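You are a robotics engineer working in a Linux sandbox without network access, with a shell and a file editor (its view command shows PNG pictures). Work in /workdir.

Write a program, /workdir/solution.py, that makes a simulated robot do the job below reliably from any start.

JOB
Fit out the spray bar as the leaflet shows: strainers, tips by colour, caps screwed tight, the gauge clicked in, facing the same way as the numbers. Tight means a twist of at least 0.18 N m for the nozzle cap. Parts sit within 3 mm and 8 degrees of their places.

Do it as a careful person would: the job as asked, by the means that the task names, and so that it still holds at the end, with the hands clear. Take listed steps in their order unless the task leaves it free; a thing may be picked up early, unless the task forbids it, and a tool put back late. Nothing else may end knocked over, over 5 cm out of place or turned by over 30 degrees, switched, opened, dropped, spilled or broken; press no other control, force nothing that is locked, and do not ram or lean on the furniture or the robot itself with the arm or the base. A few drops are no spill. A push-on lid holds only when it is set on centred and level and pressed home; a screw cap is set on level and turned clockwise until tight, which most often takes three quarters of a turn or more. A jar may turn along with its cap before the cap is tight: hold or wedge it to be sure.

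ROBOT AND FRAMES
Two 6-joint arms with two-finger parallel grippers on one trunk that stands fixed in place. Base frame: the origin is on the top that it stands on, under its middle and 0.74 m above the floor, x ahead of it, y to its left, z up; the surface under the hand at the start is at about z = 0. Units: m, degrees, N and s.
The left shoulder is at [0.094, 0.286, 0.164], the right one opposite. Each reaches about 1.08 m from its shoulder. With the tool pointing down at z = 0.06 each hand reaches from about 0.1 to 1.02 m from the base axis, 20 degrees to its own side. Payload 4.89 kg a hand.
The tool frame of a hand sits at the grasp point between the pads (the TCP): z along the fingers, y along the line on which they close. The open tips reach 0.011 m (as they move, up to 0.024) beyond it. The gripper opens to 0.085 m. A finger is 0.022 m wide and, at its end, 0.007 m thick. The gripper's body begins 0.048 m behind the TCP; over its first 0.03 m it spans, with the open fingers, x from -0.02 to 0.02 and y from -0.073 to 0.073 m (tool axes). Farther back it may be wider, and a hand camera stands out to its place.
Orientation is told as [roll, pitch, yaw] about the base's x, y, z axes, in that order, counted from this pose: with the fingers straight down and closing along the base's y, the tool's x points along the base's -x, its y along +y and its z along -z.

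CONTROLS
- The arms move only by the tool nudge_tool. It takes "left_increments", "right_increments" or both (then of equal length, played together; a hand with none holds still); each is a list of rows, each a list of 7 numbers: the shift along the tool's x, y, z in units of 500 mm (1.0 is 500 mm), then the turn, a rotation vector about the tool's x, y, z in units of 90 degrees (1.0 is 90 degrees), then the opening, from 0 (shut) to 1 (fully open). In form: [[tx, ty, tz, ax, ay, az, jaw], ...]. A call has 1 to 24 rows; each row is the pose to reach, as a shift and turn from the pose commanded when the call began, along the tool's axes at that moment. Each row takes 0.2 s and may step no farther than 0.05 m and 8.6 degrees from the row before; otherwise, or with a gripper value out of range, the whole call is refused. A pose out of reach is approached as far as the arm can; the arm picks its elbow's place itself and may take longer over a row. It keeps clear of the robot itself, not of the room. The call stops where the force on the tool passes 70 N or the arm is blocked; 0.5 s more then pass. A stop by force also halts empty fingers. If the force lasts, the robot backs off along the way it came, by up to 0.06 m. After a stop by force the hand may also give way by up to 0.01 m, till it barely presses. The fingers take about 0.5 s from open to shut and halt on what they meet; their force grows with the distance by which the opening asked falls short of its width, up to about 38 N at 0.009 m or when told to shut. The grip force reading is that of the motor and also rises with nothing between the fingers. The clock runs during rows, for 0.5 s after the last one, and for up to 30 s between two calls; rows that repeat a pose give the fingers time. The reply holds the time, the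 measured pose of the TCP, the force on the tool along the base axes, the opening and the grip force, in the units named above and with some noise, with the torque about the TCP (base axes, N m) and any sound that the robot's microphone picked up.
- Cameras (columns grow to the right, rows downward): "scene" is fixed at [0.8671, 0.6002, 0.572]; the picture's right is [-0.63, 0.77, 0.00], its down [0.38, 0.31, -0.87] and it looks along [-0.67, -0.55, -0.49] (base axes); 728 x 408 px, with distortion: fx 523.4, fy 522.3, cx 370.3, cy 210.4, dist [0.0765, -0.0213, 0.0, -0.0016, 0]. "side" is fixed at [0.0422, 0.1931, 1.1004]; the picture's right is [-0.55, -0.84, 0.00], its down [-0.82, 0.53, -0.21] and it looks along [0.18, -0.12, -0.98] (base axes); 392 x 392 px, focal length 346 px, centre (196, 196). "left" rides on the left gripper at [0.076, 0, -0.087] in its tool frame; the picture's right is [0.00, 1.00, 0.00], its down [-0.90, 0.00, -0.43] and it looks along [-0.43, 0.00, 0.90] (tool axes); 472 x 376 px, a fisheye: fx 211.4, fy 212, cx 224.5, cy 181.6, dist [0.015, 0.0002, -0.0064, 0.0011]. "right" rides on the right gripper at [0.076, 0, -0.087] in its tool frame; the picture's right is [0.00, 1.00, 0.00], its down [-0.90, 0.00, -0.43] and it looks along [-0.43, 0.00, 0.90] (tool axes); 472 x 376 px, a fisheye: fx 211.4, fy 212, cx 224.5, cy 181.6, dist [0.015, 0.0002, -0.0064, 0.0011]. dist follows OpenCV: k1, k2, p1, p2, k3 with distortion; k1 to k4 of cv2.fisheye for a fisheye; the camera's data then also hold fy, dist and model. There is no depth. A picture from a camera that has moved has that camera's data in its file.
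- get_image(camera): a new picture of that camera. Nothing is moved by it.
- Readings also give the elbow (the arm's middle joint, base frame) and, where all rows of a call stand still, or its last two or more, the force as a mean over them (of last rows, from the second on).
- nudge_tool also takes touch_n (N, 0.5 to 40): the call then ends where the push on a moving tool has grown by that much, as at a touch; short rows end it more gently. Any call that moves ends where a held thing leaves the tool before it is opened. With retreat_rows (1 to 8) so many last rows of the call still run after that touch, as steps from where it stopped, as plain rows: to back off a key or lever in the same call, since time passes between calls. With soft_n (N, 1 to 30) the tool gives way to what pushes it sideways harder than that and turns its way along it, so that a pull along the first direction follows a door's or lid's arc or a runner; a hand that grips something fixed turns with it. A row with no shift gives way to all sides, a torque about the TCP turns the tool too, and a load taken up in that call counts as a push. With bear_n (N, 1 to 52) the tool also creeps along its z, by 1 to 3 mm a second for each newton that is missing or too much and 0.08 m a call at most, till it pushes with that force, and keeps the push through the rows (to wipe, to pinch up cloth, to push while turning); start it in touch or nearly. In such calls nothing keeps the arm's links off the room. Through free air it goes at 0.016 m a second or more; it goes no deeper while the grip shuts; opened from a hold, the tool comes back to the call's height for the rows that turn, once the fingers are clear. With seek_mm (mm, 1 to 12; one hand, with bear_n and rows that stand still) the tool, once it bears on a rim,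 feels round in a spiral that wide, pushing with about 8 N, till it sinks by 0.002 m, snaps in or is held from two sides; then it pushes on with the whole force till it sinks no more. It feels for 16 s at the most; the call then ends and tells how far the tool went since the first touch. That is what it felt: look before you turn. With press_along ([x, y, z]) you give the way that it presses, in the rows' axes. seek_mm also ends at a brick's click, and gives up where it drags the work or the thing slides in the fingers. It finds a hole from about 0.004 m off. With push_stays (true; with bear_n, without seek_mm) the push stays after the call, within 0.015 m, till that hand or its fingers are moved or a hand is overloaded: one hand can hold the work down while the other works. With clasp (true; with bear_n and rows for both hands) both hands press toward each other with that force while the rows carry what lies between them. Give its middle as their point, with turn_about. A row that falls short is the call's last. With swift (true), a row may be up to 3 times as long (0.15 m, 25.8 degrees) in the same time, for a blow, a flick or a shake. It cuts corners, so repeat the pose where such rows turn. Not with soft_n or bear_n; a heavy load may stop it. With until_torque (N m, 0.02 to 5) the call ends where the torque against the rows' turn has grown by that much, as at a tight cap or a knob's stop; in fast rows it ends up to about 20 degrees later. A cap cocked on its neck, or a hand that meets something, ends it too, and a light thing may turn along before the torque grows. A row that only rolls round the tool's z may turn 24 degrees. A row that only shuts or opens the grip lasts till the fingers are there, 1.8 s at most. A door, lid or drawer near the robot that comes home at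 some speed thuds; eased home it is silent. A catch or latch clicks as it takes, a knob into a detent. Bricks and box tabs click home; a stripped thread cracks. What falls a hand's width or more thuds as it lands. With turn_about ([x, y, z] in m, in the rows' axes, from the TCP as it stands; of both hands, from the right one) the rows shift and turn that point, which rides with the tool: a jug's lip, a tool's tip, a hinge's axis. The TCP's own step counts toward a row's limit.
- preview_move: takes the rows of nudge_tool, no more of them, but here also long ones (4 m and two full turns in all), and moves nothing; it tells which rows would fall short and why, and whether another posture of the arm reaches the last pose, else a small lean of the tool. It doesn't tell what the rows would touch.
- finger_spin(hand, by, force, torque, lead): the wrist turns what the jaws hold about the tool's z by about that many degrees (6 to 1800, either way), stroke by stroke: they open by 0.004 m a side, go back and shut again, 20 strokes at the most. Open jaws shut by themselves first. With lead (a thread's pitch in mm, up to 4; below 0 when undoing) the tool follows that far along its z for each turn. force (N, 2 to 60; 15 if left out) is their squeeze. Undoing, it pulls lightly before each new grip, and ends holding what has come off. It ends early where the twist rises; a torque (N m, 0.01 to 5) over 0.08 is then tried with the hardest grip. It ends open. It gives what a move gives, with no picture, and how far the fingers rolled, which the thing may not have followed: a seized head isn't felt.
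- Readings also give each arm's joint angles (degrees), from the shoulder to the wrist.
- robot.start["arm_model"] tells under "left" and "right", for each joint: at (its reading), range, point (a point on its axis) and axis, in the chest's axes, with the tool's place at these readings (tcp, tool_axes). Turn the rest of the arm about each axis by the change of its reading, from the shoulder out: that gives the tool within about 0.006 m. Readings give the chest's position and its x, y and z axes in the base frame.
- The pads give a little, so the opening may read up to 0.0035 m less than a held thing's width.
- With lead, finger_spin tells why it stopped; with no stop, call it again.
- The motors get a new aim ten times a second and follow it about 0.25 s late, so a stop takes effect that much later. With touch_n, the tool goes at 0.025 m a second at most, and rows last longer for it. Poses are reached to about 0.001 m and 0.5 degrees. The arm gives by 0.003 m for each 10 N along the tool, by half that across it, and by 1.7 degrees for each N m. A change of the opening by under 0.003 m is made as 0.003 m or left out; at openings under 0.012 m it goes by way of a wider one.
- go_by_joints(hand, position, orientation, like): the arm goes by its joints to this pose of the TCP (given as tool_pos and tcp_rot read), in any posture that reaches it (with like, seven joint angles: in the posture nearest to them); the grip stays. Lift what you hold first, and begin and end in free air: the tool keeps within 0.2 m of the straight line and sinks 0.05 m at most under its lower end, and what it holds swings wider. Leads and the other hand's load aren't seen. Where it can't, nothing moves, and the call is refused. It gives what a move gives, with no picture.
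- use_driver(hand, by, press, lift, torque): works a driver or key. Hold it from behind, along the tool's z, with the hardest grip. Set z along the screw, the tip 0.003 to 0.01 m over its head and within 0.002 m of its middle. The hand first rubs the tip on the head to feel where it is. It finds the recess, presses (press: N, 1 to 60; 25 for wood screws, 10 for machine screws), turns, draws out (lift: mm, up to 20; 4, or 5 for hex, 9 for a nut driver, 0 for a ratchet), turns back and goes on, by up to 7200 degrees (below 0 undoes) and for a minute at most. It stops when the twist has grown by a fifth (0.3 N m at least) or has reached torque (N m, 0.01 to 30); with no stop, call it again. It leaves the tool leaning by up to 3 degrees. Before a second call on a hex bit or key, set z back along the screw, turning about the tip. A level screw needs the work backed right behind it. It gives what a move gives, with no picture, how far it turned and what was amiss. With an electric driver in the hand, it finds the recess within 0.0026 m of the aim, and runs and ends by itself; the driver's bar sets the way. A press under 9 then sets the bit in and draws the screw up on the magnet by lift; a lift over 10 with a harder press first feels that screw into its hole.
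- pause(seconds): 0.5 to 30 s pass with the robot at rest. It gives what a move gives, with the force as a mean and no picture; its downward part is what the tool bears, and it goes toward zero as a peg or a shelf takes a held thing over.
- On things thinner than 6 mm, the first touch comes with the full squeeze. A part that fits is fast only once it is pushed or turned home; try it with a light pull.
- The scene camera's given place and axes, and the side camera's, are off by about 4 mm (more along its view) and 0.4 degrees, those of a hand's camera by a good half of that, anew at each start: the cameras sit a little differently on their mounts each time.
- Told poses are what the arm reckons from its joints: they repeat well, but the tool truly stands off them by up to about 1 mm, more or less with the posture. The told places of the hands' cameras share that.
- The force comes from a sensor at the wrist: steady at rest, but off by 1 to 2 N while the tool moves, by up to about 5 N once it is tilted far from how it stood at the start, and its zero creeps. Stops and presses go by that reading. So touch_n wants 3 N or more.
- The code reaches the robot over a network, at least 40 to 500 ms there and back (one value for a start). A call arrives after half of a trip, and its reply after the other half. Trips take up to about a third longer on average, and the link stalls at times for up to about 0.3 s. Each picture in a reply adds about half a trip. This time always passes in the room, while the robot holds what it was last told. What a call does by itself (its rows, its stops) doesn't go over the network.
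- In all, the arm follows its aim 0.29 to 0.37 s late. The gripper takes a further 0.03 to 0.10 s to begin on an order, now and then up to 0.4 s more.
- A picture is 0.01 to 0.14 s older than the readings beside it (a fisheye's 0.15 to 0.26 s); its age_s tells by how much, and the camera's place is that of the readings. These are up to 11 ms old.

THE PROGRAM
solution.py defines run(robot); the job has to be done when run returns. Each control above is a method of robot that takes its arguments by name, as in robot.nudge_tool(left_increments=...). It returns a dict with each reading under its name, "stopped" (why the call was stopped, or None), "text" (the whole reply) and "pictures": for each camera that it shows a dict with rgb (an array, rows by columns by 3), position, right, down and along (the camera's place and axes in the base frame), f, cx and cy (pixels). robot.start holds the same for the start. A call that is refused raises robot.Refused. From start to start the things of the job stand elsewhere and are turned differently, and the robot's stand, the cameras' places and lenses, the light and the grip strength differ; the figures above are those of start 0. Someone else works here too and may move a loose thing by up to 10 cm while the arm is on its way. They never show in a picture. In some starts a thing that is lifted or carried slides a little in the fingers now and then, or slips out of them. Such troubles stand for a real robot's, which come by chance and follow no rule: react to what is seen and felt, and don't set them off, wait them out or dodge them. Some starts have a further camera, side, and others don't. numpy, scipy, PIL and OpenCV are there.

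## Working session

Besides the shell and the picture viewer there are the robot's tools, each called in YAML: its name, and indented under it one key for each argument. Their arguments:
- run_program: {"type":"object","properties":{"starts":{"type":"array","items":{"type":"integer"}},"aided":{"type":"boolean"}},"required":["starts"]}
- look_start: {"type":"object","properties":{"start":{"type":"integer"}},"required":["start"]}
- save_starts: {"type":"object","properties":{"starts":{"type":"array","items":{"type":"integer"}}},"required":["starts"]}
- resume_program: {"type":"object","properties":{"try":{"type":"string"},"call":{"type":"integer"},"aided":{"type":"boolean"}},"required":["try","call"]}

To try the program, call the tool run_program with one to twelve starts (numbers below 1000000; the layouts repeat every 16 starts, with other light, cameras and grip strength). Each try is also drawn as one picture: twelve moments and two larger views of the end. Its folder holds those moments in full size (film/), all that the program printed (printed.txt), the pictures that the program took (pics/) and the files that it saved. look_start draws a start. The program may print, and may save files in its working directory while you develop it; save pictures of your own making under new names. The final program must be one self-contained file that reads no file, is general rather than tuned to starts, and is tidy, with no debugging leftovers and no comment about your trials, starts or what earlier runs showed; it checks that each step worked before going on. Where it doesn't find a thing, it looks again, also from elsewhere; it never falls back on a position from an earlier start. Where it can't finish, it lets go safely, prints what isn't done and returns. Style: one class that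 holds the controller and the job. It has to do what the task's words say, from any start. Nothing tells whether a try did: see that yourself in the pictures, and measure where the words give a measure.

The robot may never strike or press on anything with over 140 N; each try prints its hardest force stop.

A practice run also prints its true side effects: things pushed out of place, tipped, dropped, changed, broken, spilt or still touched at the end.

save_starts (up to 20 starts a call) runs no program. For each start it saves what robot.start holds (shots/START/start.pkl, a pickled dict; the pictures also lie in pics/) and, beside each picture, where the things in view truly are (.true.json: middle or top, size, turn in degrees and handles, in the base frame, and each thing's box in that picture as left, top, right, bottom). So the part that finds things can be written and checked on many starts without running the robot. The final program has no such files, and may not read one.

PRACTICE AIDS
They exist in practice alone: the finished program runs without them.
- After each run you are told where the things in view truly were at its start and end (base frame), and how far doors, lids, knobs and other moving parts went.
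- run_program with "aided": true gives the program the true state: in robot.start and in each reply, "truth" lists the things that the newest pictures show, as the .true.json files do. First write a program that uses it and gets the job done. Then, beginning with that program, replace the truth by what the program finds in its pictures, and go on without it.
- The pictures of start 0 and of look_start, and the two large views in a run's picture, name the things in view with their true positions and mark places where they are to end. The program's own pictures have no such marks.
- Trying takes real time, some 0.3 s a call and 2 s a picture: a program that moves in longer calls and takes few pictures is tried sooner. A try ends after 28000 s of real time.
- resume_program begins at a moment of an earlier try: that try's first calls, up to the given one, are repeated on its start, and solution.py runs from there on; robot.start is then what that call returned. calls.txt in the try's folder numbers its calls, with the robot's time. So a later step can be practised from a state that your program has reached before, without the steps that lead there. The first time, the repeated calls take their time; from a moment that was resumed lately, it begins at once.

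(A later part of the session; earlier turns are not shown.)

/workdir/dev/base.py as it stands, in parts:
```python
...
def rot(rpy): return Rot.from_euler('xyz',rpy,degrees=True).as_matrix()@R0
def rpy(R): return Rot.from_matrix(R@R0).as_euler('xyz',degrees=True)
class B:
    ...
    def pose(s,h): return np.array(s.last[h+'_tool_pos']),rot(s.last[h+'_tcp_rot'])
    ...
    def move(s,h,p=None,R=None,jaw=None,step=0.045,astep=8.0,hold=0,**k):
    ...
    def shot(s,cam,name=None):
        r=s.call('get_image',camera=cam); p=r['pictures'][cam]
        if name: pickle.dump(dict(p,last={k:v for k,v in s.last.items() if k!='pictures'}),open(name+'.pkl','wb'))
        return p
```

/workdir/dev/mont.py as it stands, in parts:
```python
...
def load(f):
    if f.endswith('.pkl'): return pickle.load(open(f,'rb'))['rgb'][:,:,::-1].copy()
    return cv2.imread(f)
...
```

View /workdir/v/a.png

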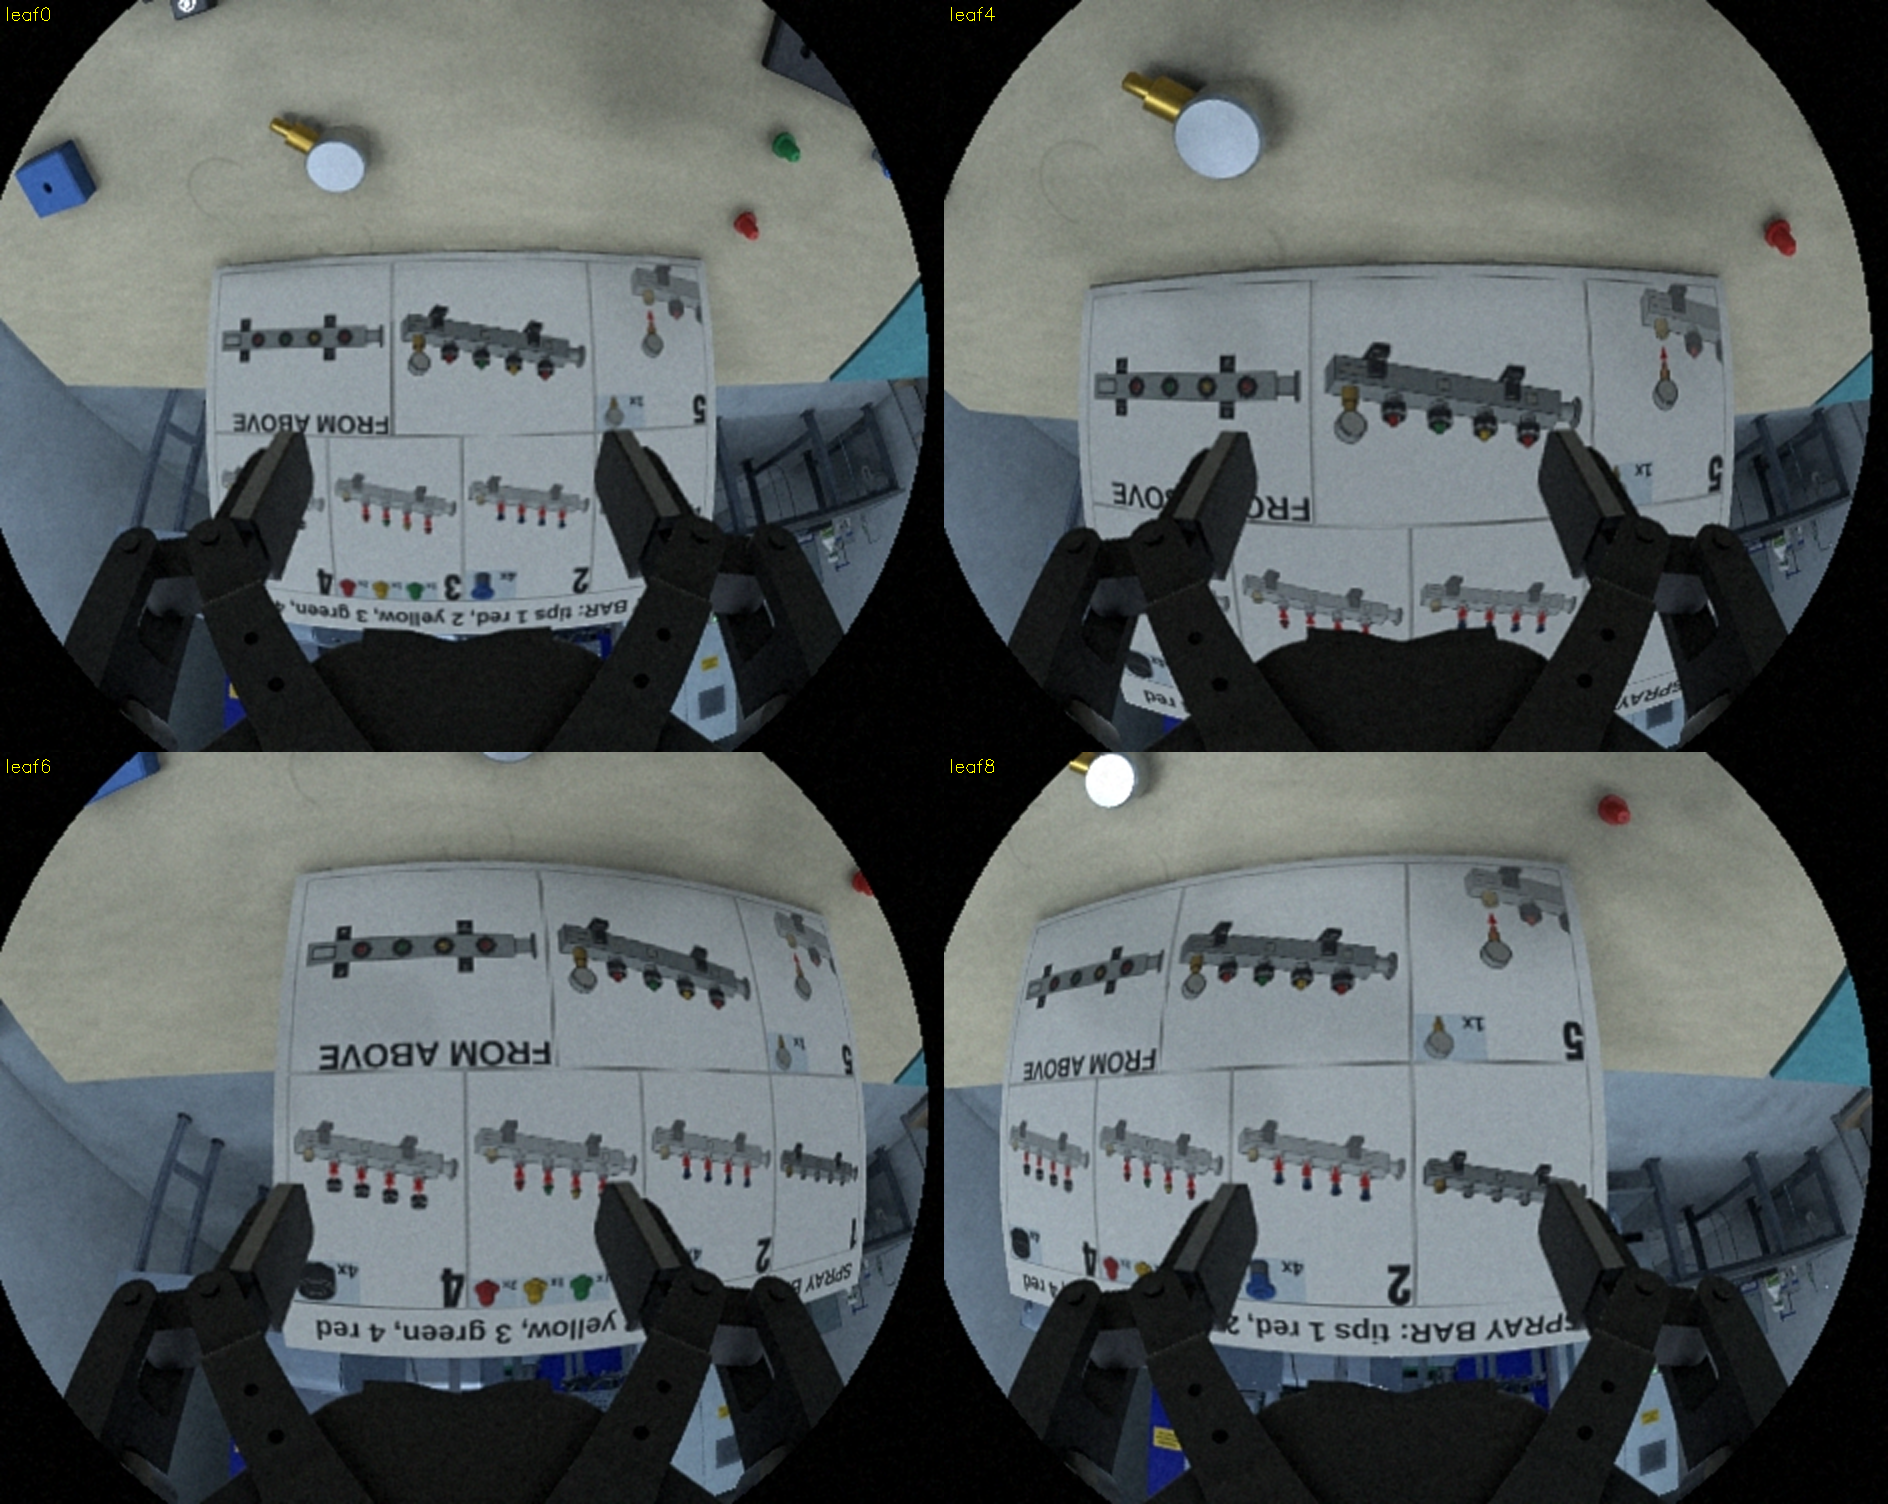

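View /workdir/v/b.png

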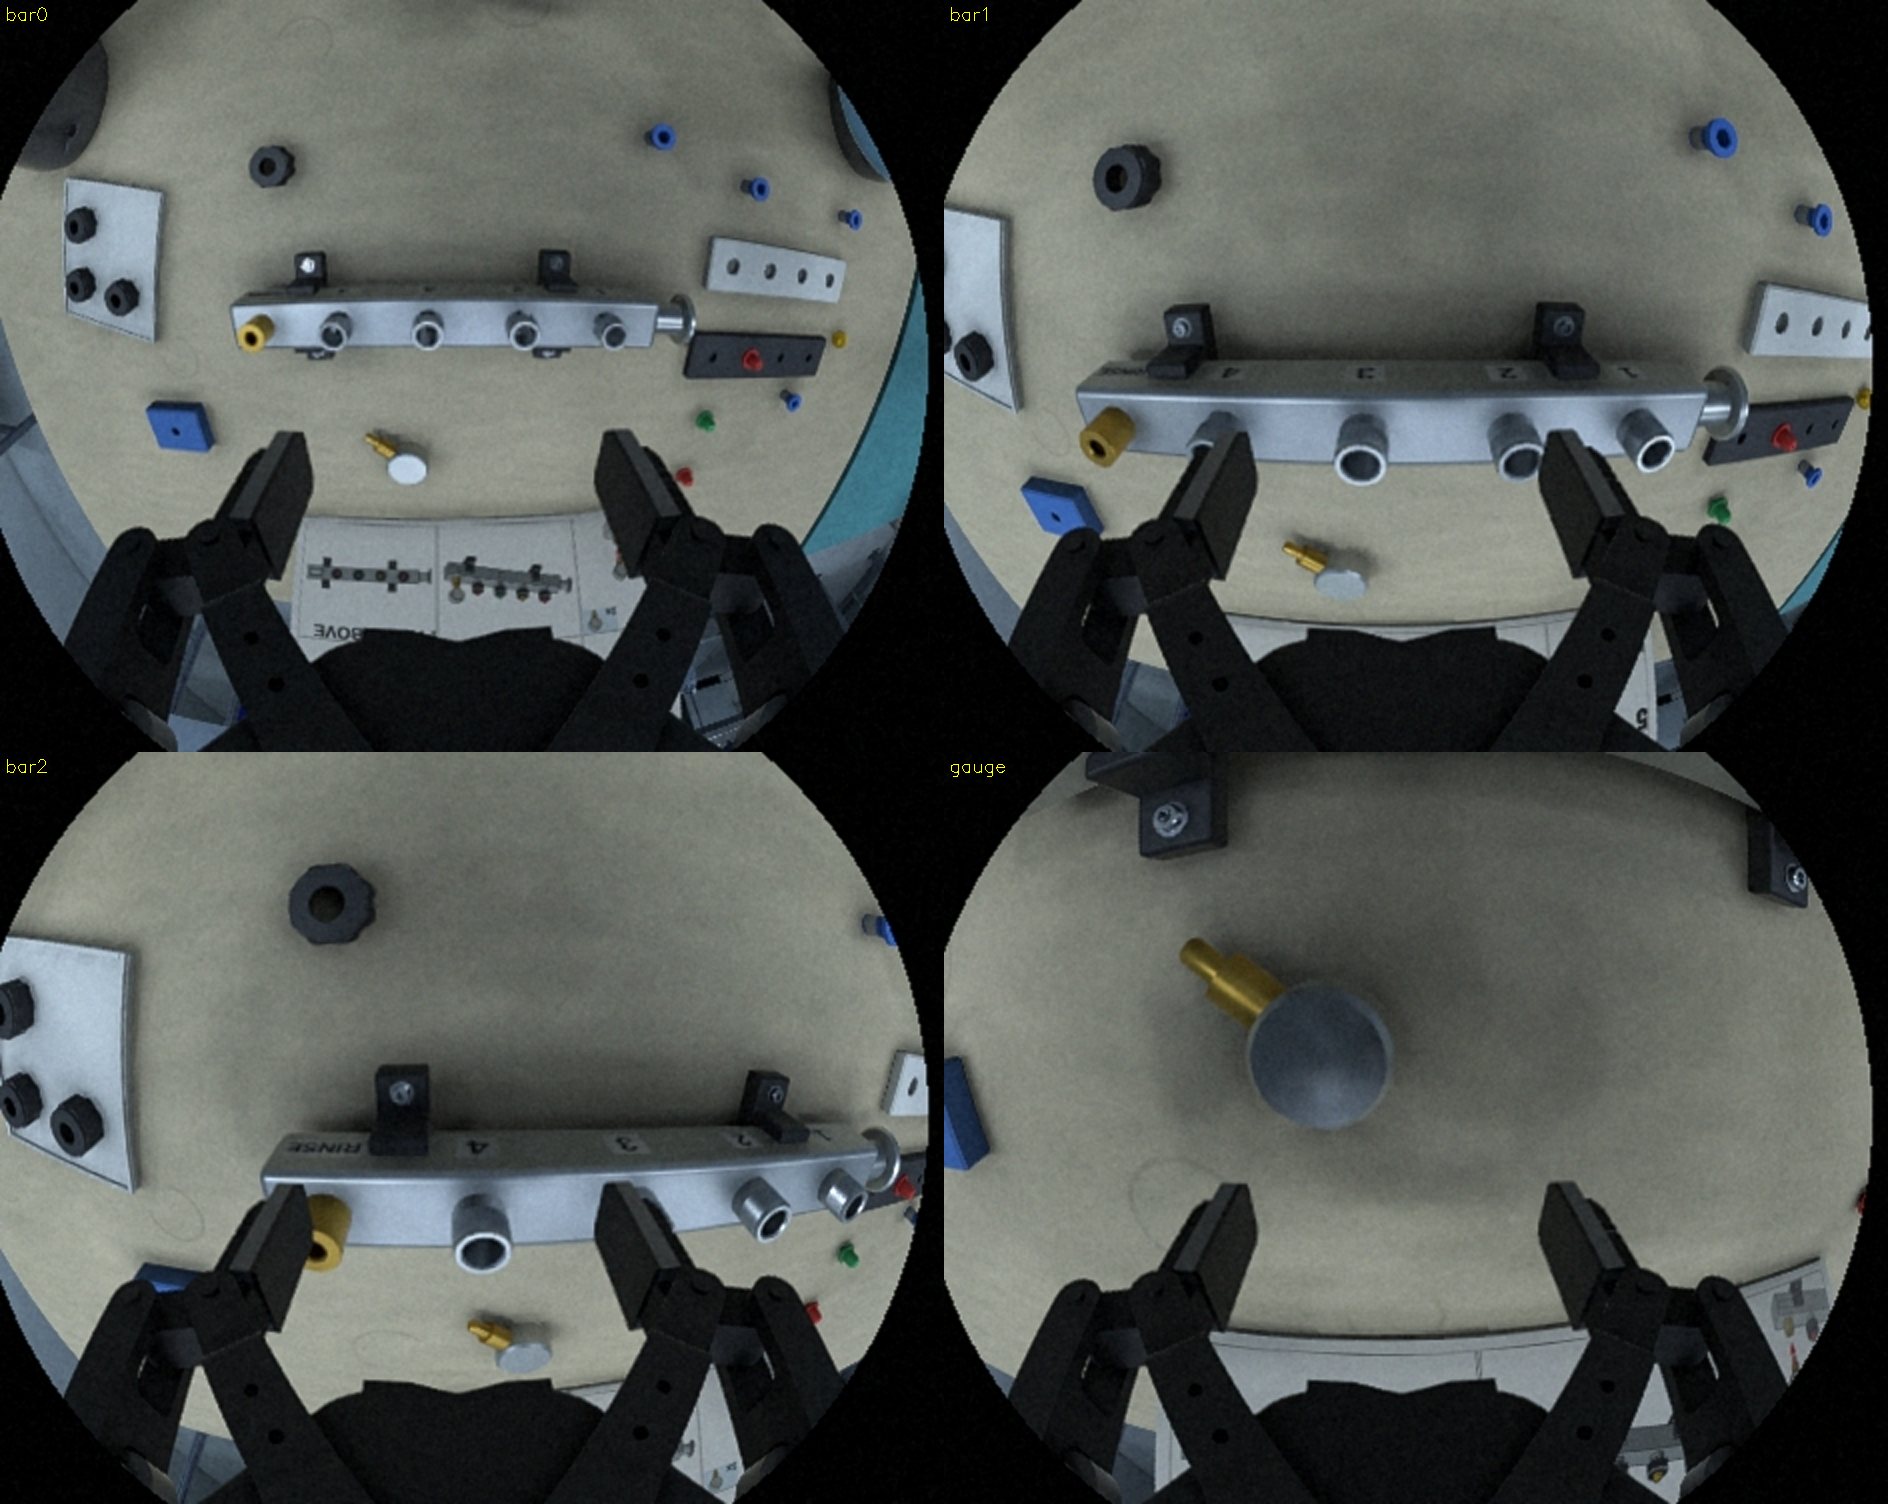

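View /workdir/v/c.png

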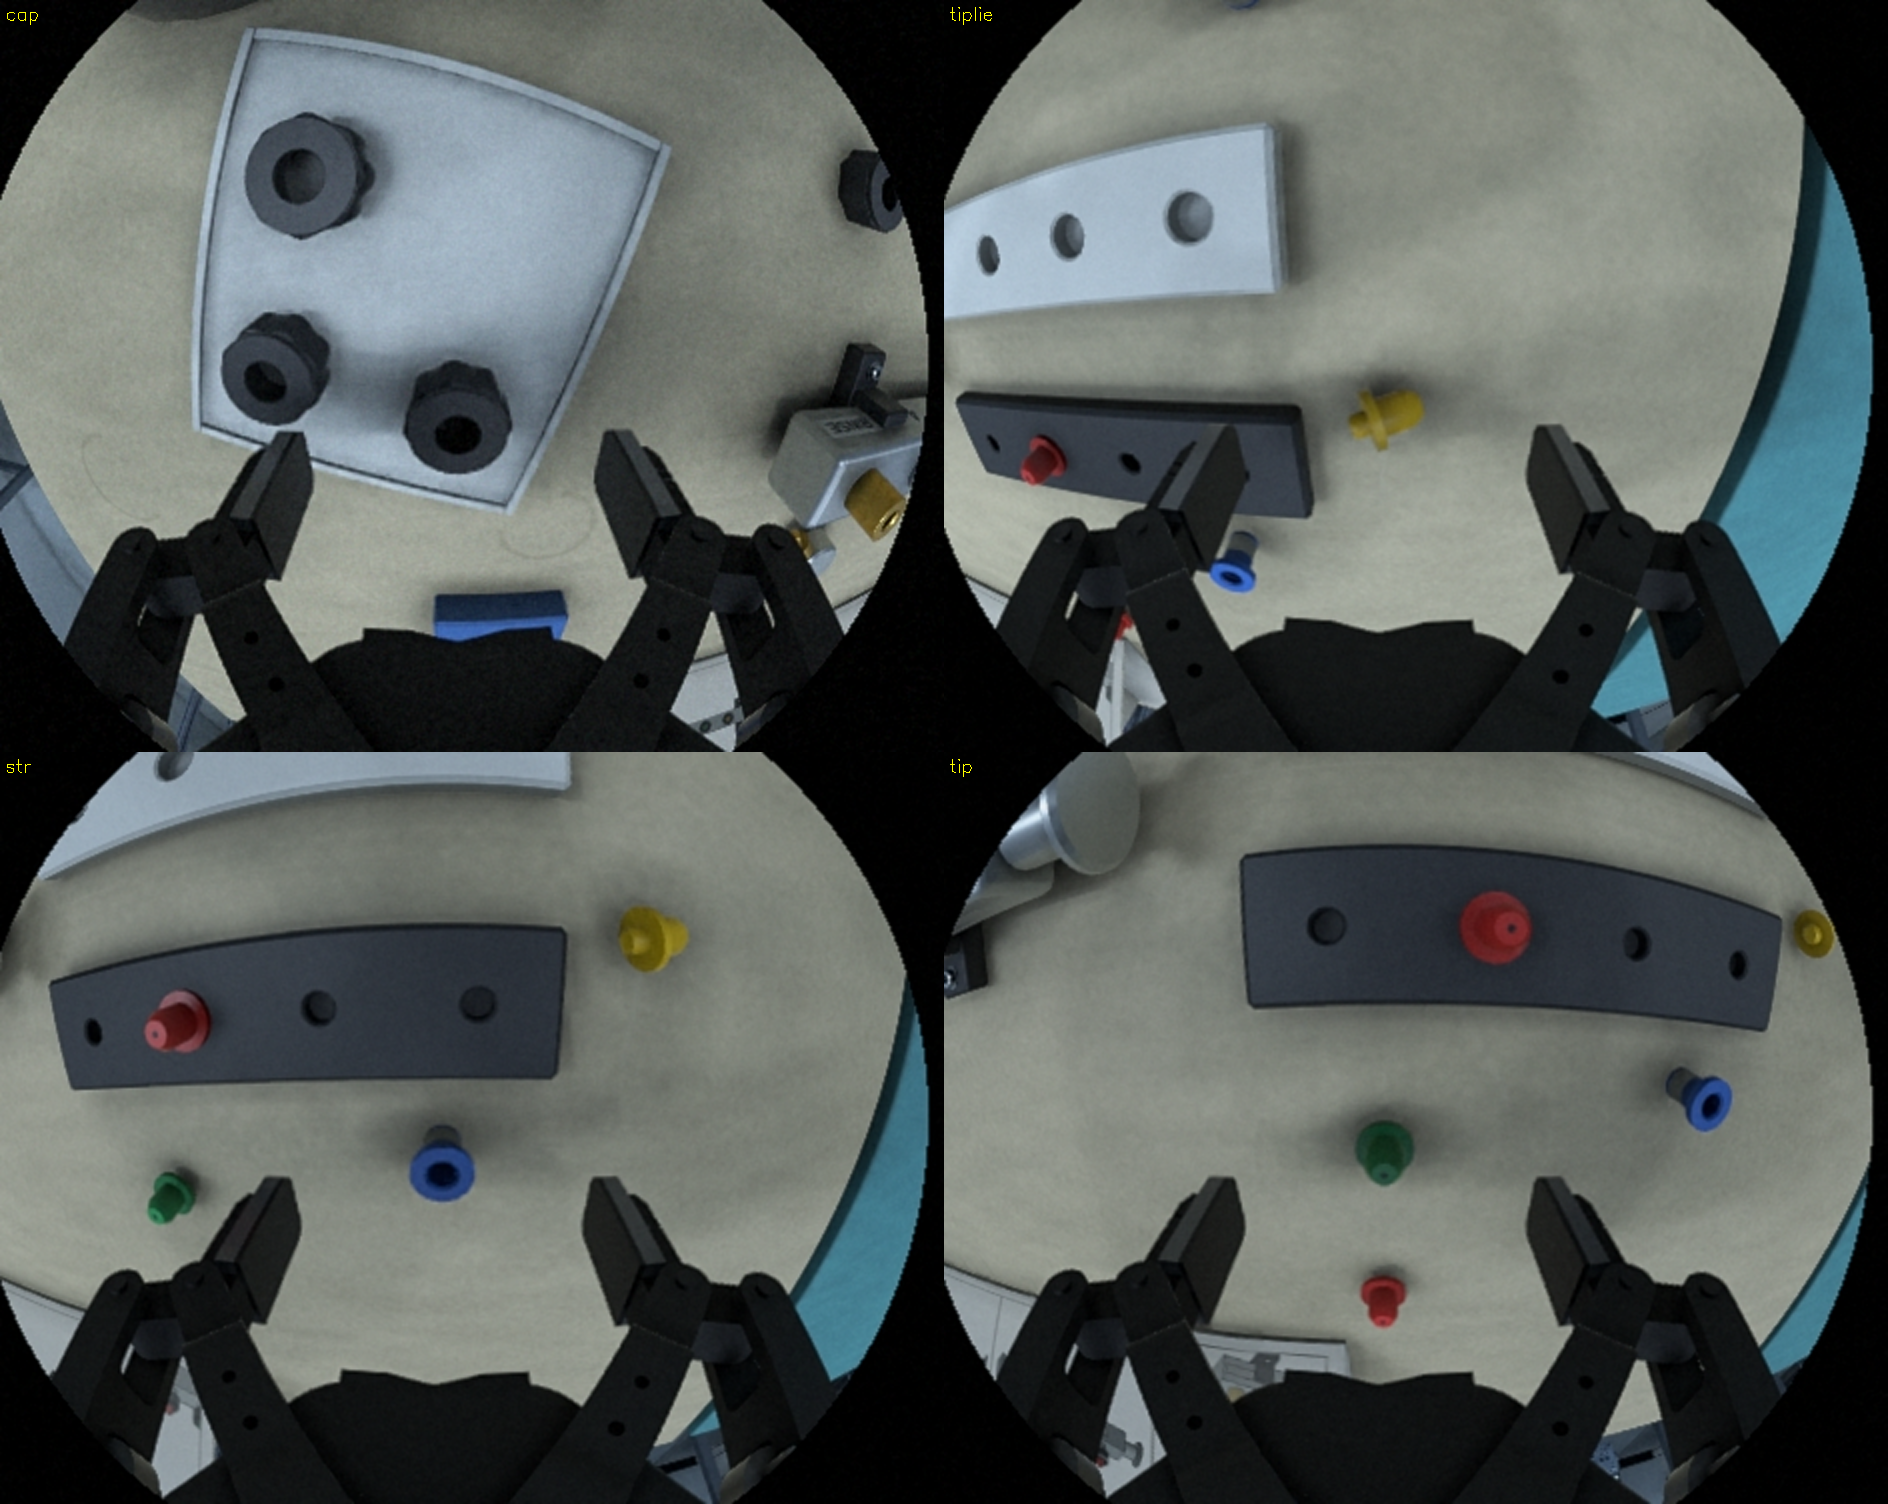

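```bash
cd /workdir; cat > dev/g.py <<'E'
import json,pickle,cv2,numpy as np
ims=[]
for s in range(16):
    d=pickle.load(open(f'shots/{s}/start.pkl','rb'))
    for c in ('right','scene'):
        t=[t for t in json.load(open(f'shots/{s}/pics/000_{c}.true.json'))['things'] if 'pressure' in t['name']]
        im=np.zeros((200,200,3),np.uint8)
        if t:
            b=t[0]['box']; cx,cy=(b[0]+b[2])/2,(b[1]+b[3])/2
            im=cv2.resize(cv2.getRectSubPix(d['pictures'][c]['rgb'][:,:,::-1].copy(),(60,60),(cx,cy)),(200,200),interpolation=cv2.INTER_CUBIC)
            cv2.putText(im,f"{s} {t[0]['yaw']}",(3,15),0,0.5,(0,255,255))
        ims.append(im)
cv2.imwrite('v/a.png',np.vstack([np.hstack(ims[i:i+8]) for i in range(0,32,8)]))
E
python3 dev/g.py
```

```text
Traceback (most recent call last):
  File "/workdir/dev/g.py", line 9, in <module>
    b=t[0]['box']; cx,cy=(b[0]+b[2])/2,(b[1]+b[3])/2
      ~~~~^^^^^^^
KeyError: 'box'
```

View /workdir/v/a.png

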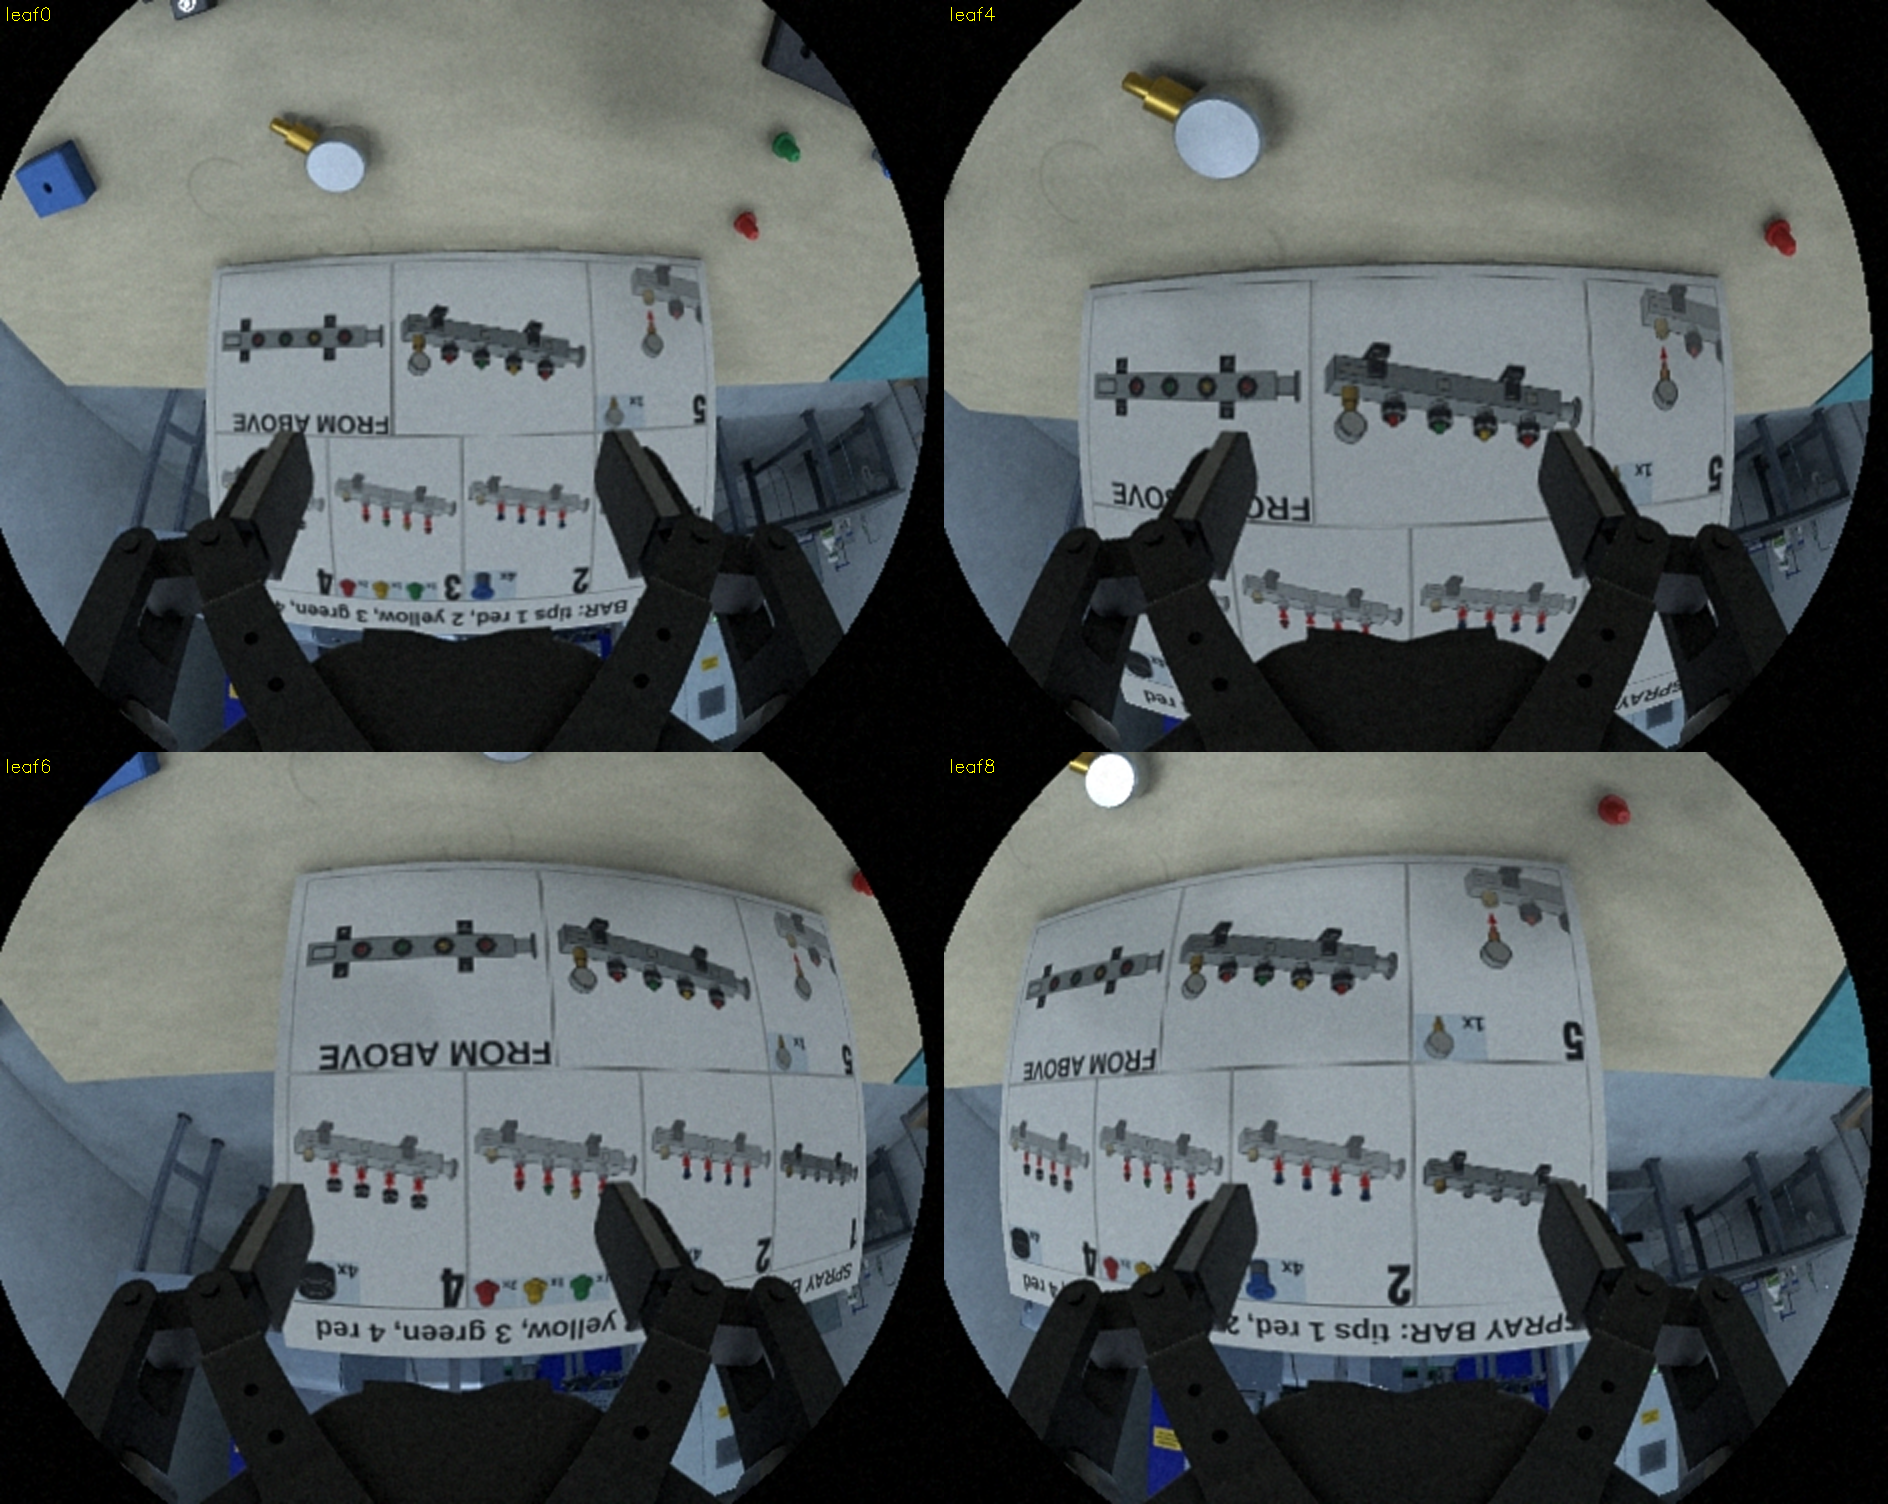

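View /workdir/runs/002_start0/film.png

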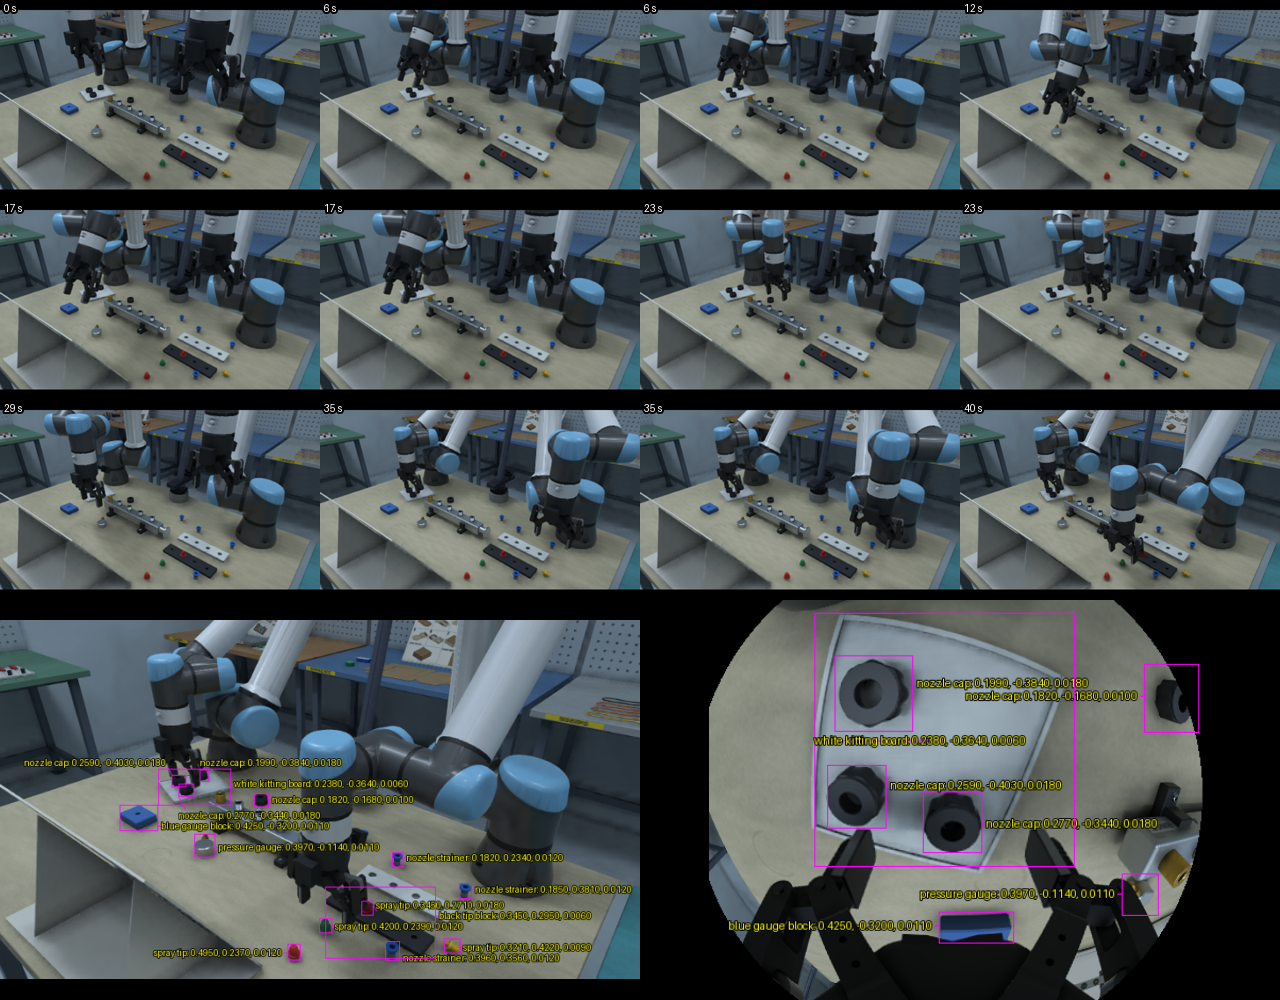

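```bash
cd /workdir; sed -i "s/if 'pressure' in t\['name'\]\]/if 'pressure' in t['name'] and 'box' in t]/" dev/g.py; python3 dev/g.py; python3 - <<'E'
import pickle,numpy as np
np.set_printoptions(precision=4,suppress=True,linewidth=200)
for s in range(16):
    d=pickle.load(open(f'/workdir/shots/{s}/start.pkl','rb'))
    print(s,[ (c,p['f'],p.get('fy'),p['cx'],p['cy'],p.get('dist'),p['rgb'].shape[:2]) for c,p in d['pictures'].items() if c in('left',)], d['pictures']['side']['position'], d['pictures']['side']['f'], d['pictures']['scene']['rgb'].shape,d['pictures']['side']['rgb'].shape, d['arm_model']['right']['point'][0], d['pictures']['right']['f'])
E
```

```text
0 [('left', 211.4, 212.0, 224.5, 181.6, array([ 0.015 ,  0.0002, -0.0064,  0.0011]), (376, 472))] [0.0422 0.1931 1.1004] 346.3 (408, 728, 3) (392, 392, 3) [0.06, -0.42, 0.0] 211.4
1 [('left', 211.4, 212.0, 224.5, 181.6, array([ 0.015 ,  0.0002, -0.0064,  0.0011]), (376, 472))] [ 0.5029 -1.3898  1.1301] 538.5 (408, 728, 3) (392, 392, 3) [0.06, -0.42, 0.0] 211.4
2 [('left', 211.4, 212.0, 224.5, 181.6, array([ 0.015 ,  0.0002, -0.0064,  0.0011]), (376, 472))] [-0.4131 -0.8767  0.9513] 425.7 (408, 728, 3) (392, 392, 3) [0.06, -0.42, 0.0] 211.4
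3 [('left', 211.4, 212.0, 224.5, 181.6, array([ 0.015 ,  0.0002, -0.0064,  0.0011]), (376, 472))] [0.5582 0.8886 0.507 ] 381.5 (408, 728, 3) (392, 392, 3) [0.06, -0.42, 0.0] 211.4
4 [('left', 211.4, 212.0, 224.5, 181.6, array([ 0.015 ,  0.0002, -0.0064,  0.0011]), (376, 472))] [-0.0591  0.1027  1.1442] 358.2 (408, 728, 3) (392, 392, 3) [0.06, -0.42, 0.0] 211.4
5 [('left', 211.4, 212.0, 224.5, 181.6, array([ 0.015 ,  0.0002, -0.0064,  0.0011]), (376, 472))] [ 0.1178 -0.7848  0.7663] 363.6 (408, 728, 3) (392, 392, 3) [0.06, -0.42, 0.0] 211.4
6 [('left', 211.4, 212.0, 224.5, 181.6, array([ 0.015 ,  0.0002, -0.0064,  0.0011]), (376, 472))] [ 0.0104 -0.1859  1.1444] 420.0 (408, 728, 3) (392, 392, 3) [0.06, -0.42, 0.0] 211.4
7 [('left', 211.4, 212.0, 224.5, 181.6, array([ 0.015 ,  0.0002, -0.0064,  0.0011]), (376, 472))] [-0.0121  0.0647  1.1107] 289.5 (408, 728, 3) (392, 392, 3) [0.06, -0.42, 0.0] 211.4
8 [('left', 211.4, 212.0, 224.5, 181.6, array([ 0.015 ,  0.0002, -0.0064,  0.0011]), (376, 472))] [ 0.0472 -0.7916  0.7541] 387.9 (408, 728, 3) (392, 392, 3) [0.06, -0.42, 0.0] 211.4
9 [('left', 211.4, 212.0, 224.5, 181.6, array([ 0.015 ,  0.0002, -0.0064,  0.0011]), (376, 472))] [-0.0786 -0.1167  1.1303] 360.3 (408, 728, 3) (392, 392, 3) [0.06, -0.42, 0.0] 211.4
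10 [('left', 211.4, 212.0, 224.5, 181.6, array([ 0.015 ,  0.0002, -0.0064,  0.0011]), (376, 472))] [-0.0029  0.9014  0.4788] 336.9 (408, 728, 3) (392, 392, 3) [0.06, -0.42, 0.0] 211.4
11 [('left', 211.4, 212.0, 224.5, 181.6, array([ 0.015 ,  0.0002, -0.0064,  0.0011]), (376, 472))] [0.8879 0.5195 0.7   ] 333.7 (408, 728, 3) (392, 392, 3) [0.06, -0.42, 0.0] 211.4
12 [('left', 211.4, 212.0, 224.5, 181.6, array([ 0.015 ,  0.0002, -0.0064,  0.0011]), (376, 472))] [-0.0971  1.1769  0.7491] 485.9 (408, 728, 3) (392, 392, 3) [0.06, -0.42, 0.0] 211.4
13 [('left', 211.4, 212.0, 224.5, 181.6, array([ 0.015 ,  0.0002, -0.0064,  0.0011]), (376, 472))] [-0.0104  0.0899  1.1032] 343.9 (408, 728, 3) (392, 392, 3) [0.06, -0.42, 0.0] 211.4
14 [('left', 211.4, 212.0, 224.5, 181.6, array([ 0.015 ,  0.0002, -0.0064,  0.0011]), (376, 472))] [ 0.8267 -0.8764  1.045 ] 538.5 (408, 728, 3) (392, 392, 3) [0.06, -0.42, 0.0] 211.4
15 [('left', 211.4, 212.0, 224.5, 181.6, array([ 0.015 ,  0.0002, -0.0064,  0.0011]), (376, 472))] [-0.0838  1.1335  0.9343] 418.0 (408, 728, 3) (392, 392, 3) [0.06, -0.42, 0.0] 211.4
```

View /workdir/v/a.png

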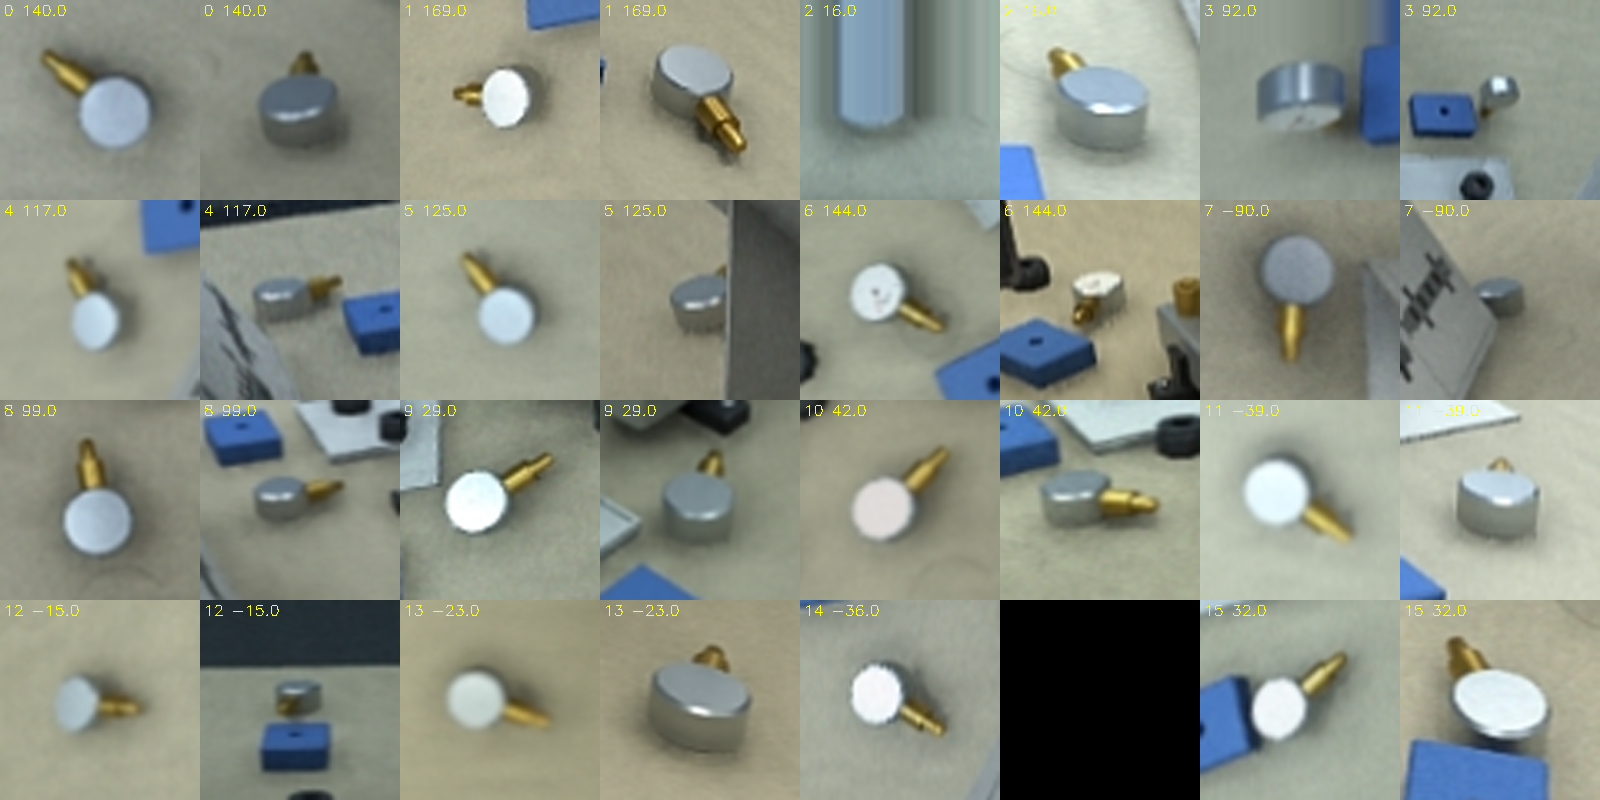

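```bash
cd /workdir; cat dev/base.py > solution.py; cat >> solution.py <<'E'
def run(robot):
    b=B(robot)
    def prev(h,poses):
        p0,Ra=b.pose(h)
        rows=[[float(x) for x in list(Ra.T@(np.array(p)-p0)/0.5)+list(Rot.from_matrix(Ra.T@R).as_rotvec(degrees=True)/90)+[0.5]] for p,R in poses]
        t=time.time()
        try:
            r=robot.preview_move(**{h+'_increments':rows})
            print(h,[(p,np.round(rpy(R))) for p,R in poses][-1],'->',r['text'],{k:v for k,v in r.items() if k not in('text','truth')},round(time.time()-t,2))
        except robot.Refused as e: print('REF',e)
    V=rot([0,0,0])
    for x in (0.30,0.27,0.25,0.23,0.2):
        prev('left',[([x,0.42,0.2],V),([x,0.42,0.04],V)])
    for yaw in (90,-90,170):
      for x in (0.27,0.25,0.23):
        prev('left',[([0.35,0.42,0.2],rot([0,0,yaw])),([0.35,0.42,0.04],rot([0,0,yaw])),([x,0.42,0.04],rot([0,0,yaw]))])
    for t in (20,30,45):
      for yaw in (0,90,-90,170):
        R=Rot.from_euler('y',t,degrees=True).as_matrix()@rot([0,0,yaw])
        prev('left',[([0.35,0.42,0.2],R),([0.35,0.42,0.04],R),([0.2,0.42,0.03],R)])
    r=b.move('right',[0.4,-0.5,0.35],V)
    for y in (-0.1,-0.2,-0.3,-0.4,-0.46):
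        prev('left',[([0.35,0.0,0.3],V),([0.19,y,0.2],V),([0.19,y,0.04],V)])
    for x in (0.15,0.1,0.05,0.0):
        prev('left',[([0.35,0.15,0.3],V),([x,0.13,0.2],V),([x,0.13,0.04],V)])
    b.move('left',[0.25,0.1,0.35],rot([0,0,0])); b.shot('left','p0')
    b.move('left',[0.22,0.1,0.2],rot([0,0,0])); b.shot('left','p1')
    b.move('left',[0.22,0.1,0.2],rot([0,25,0])); b.shot('left','p2')
    b.move('left',[0.22,-0.05,0.2],rot([0,25,0])); b.shot('left','p3')
E
```

```text
(no output)
```

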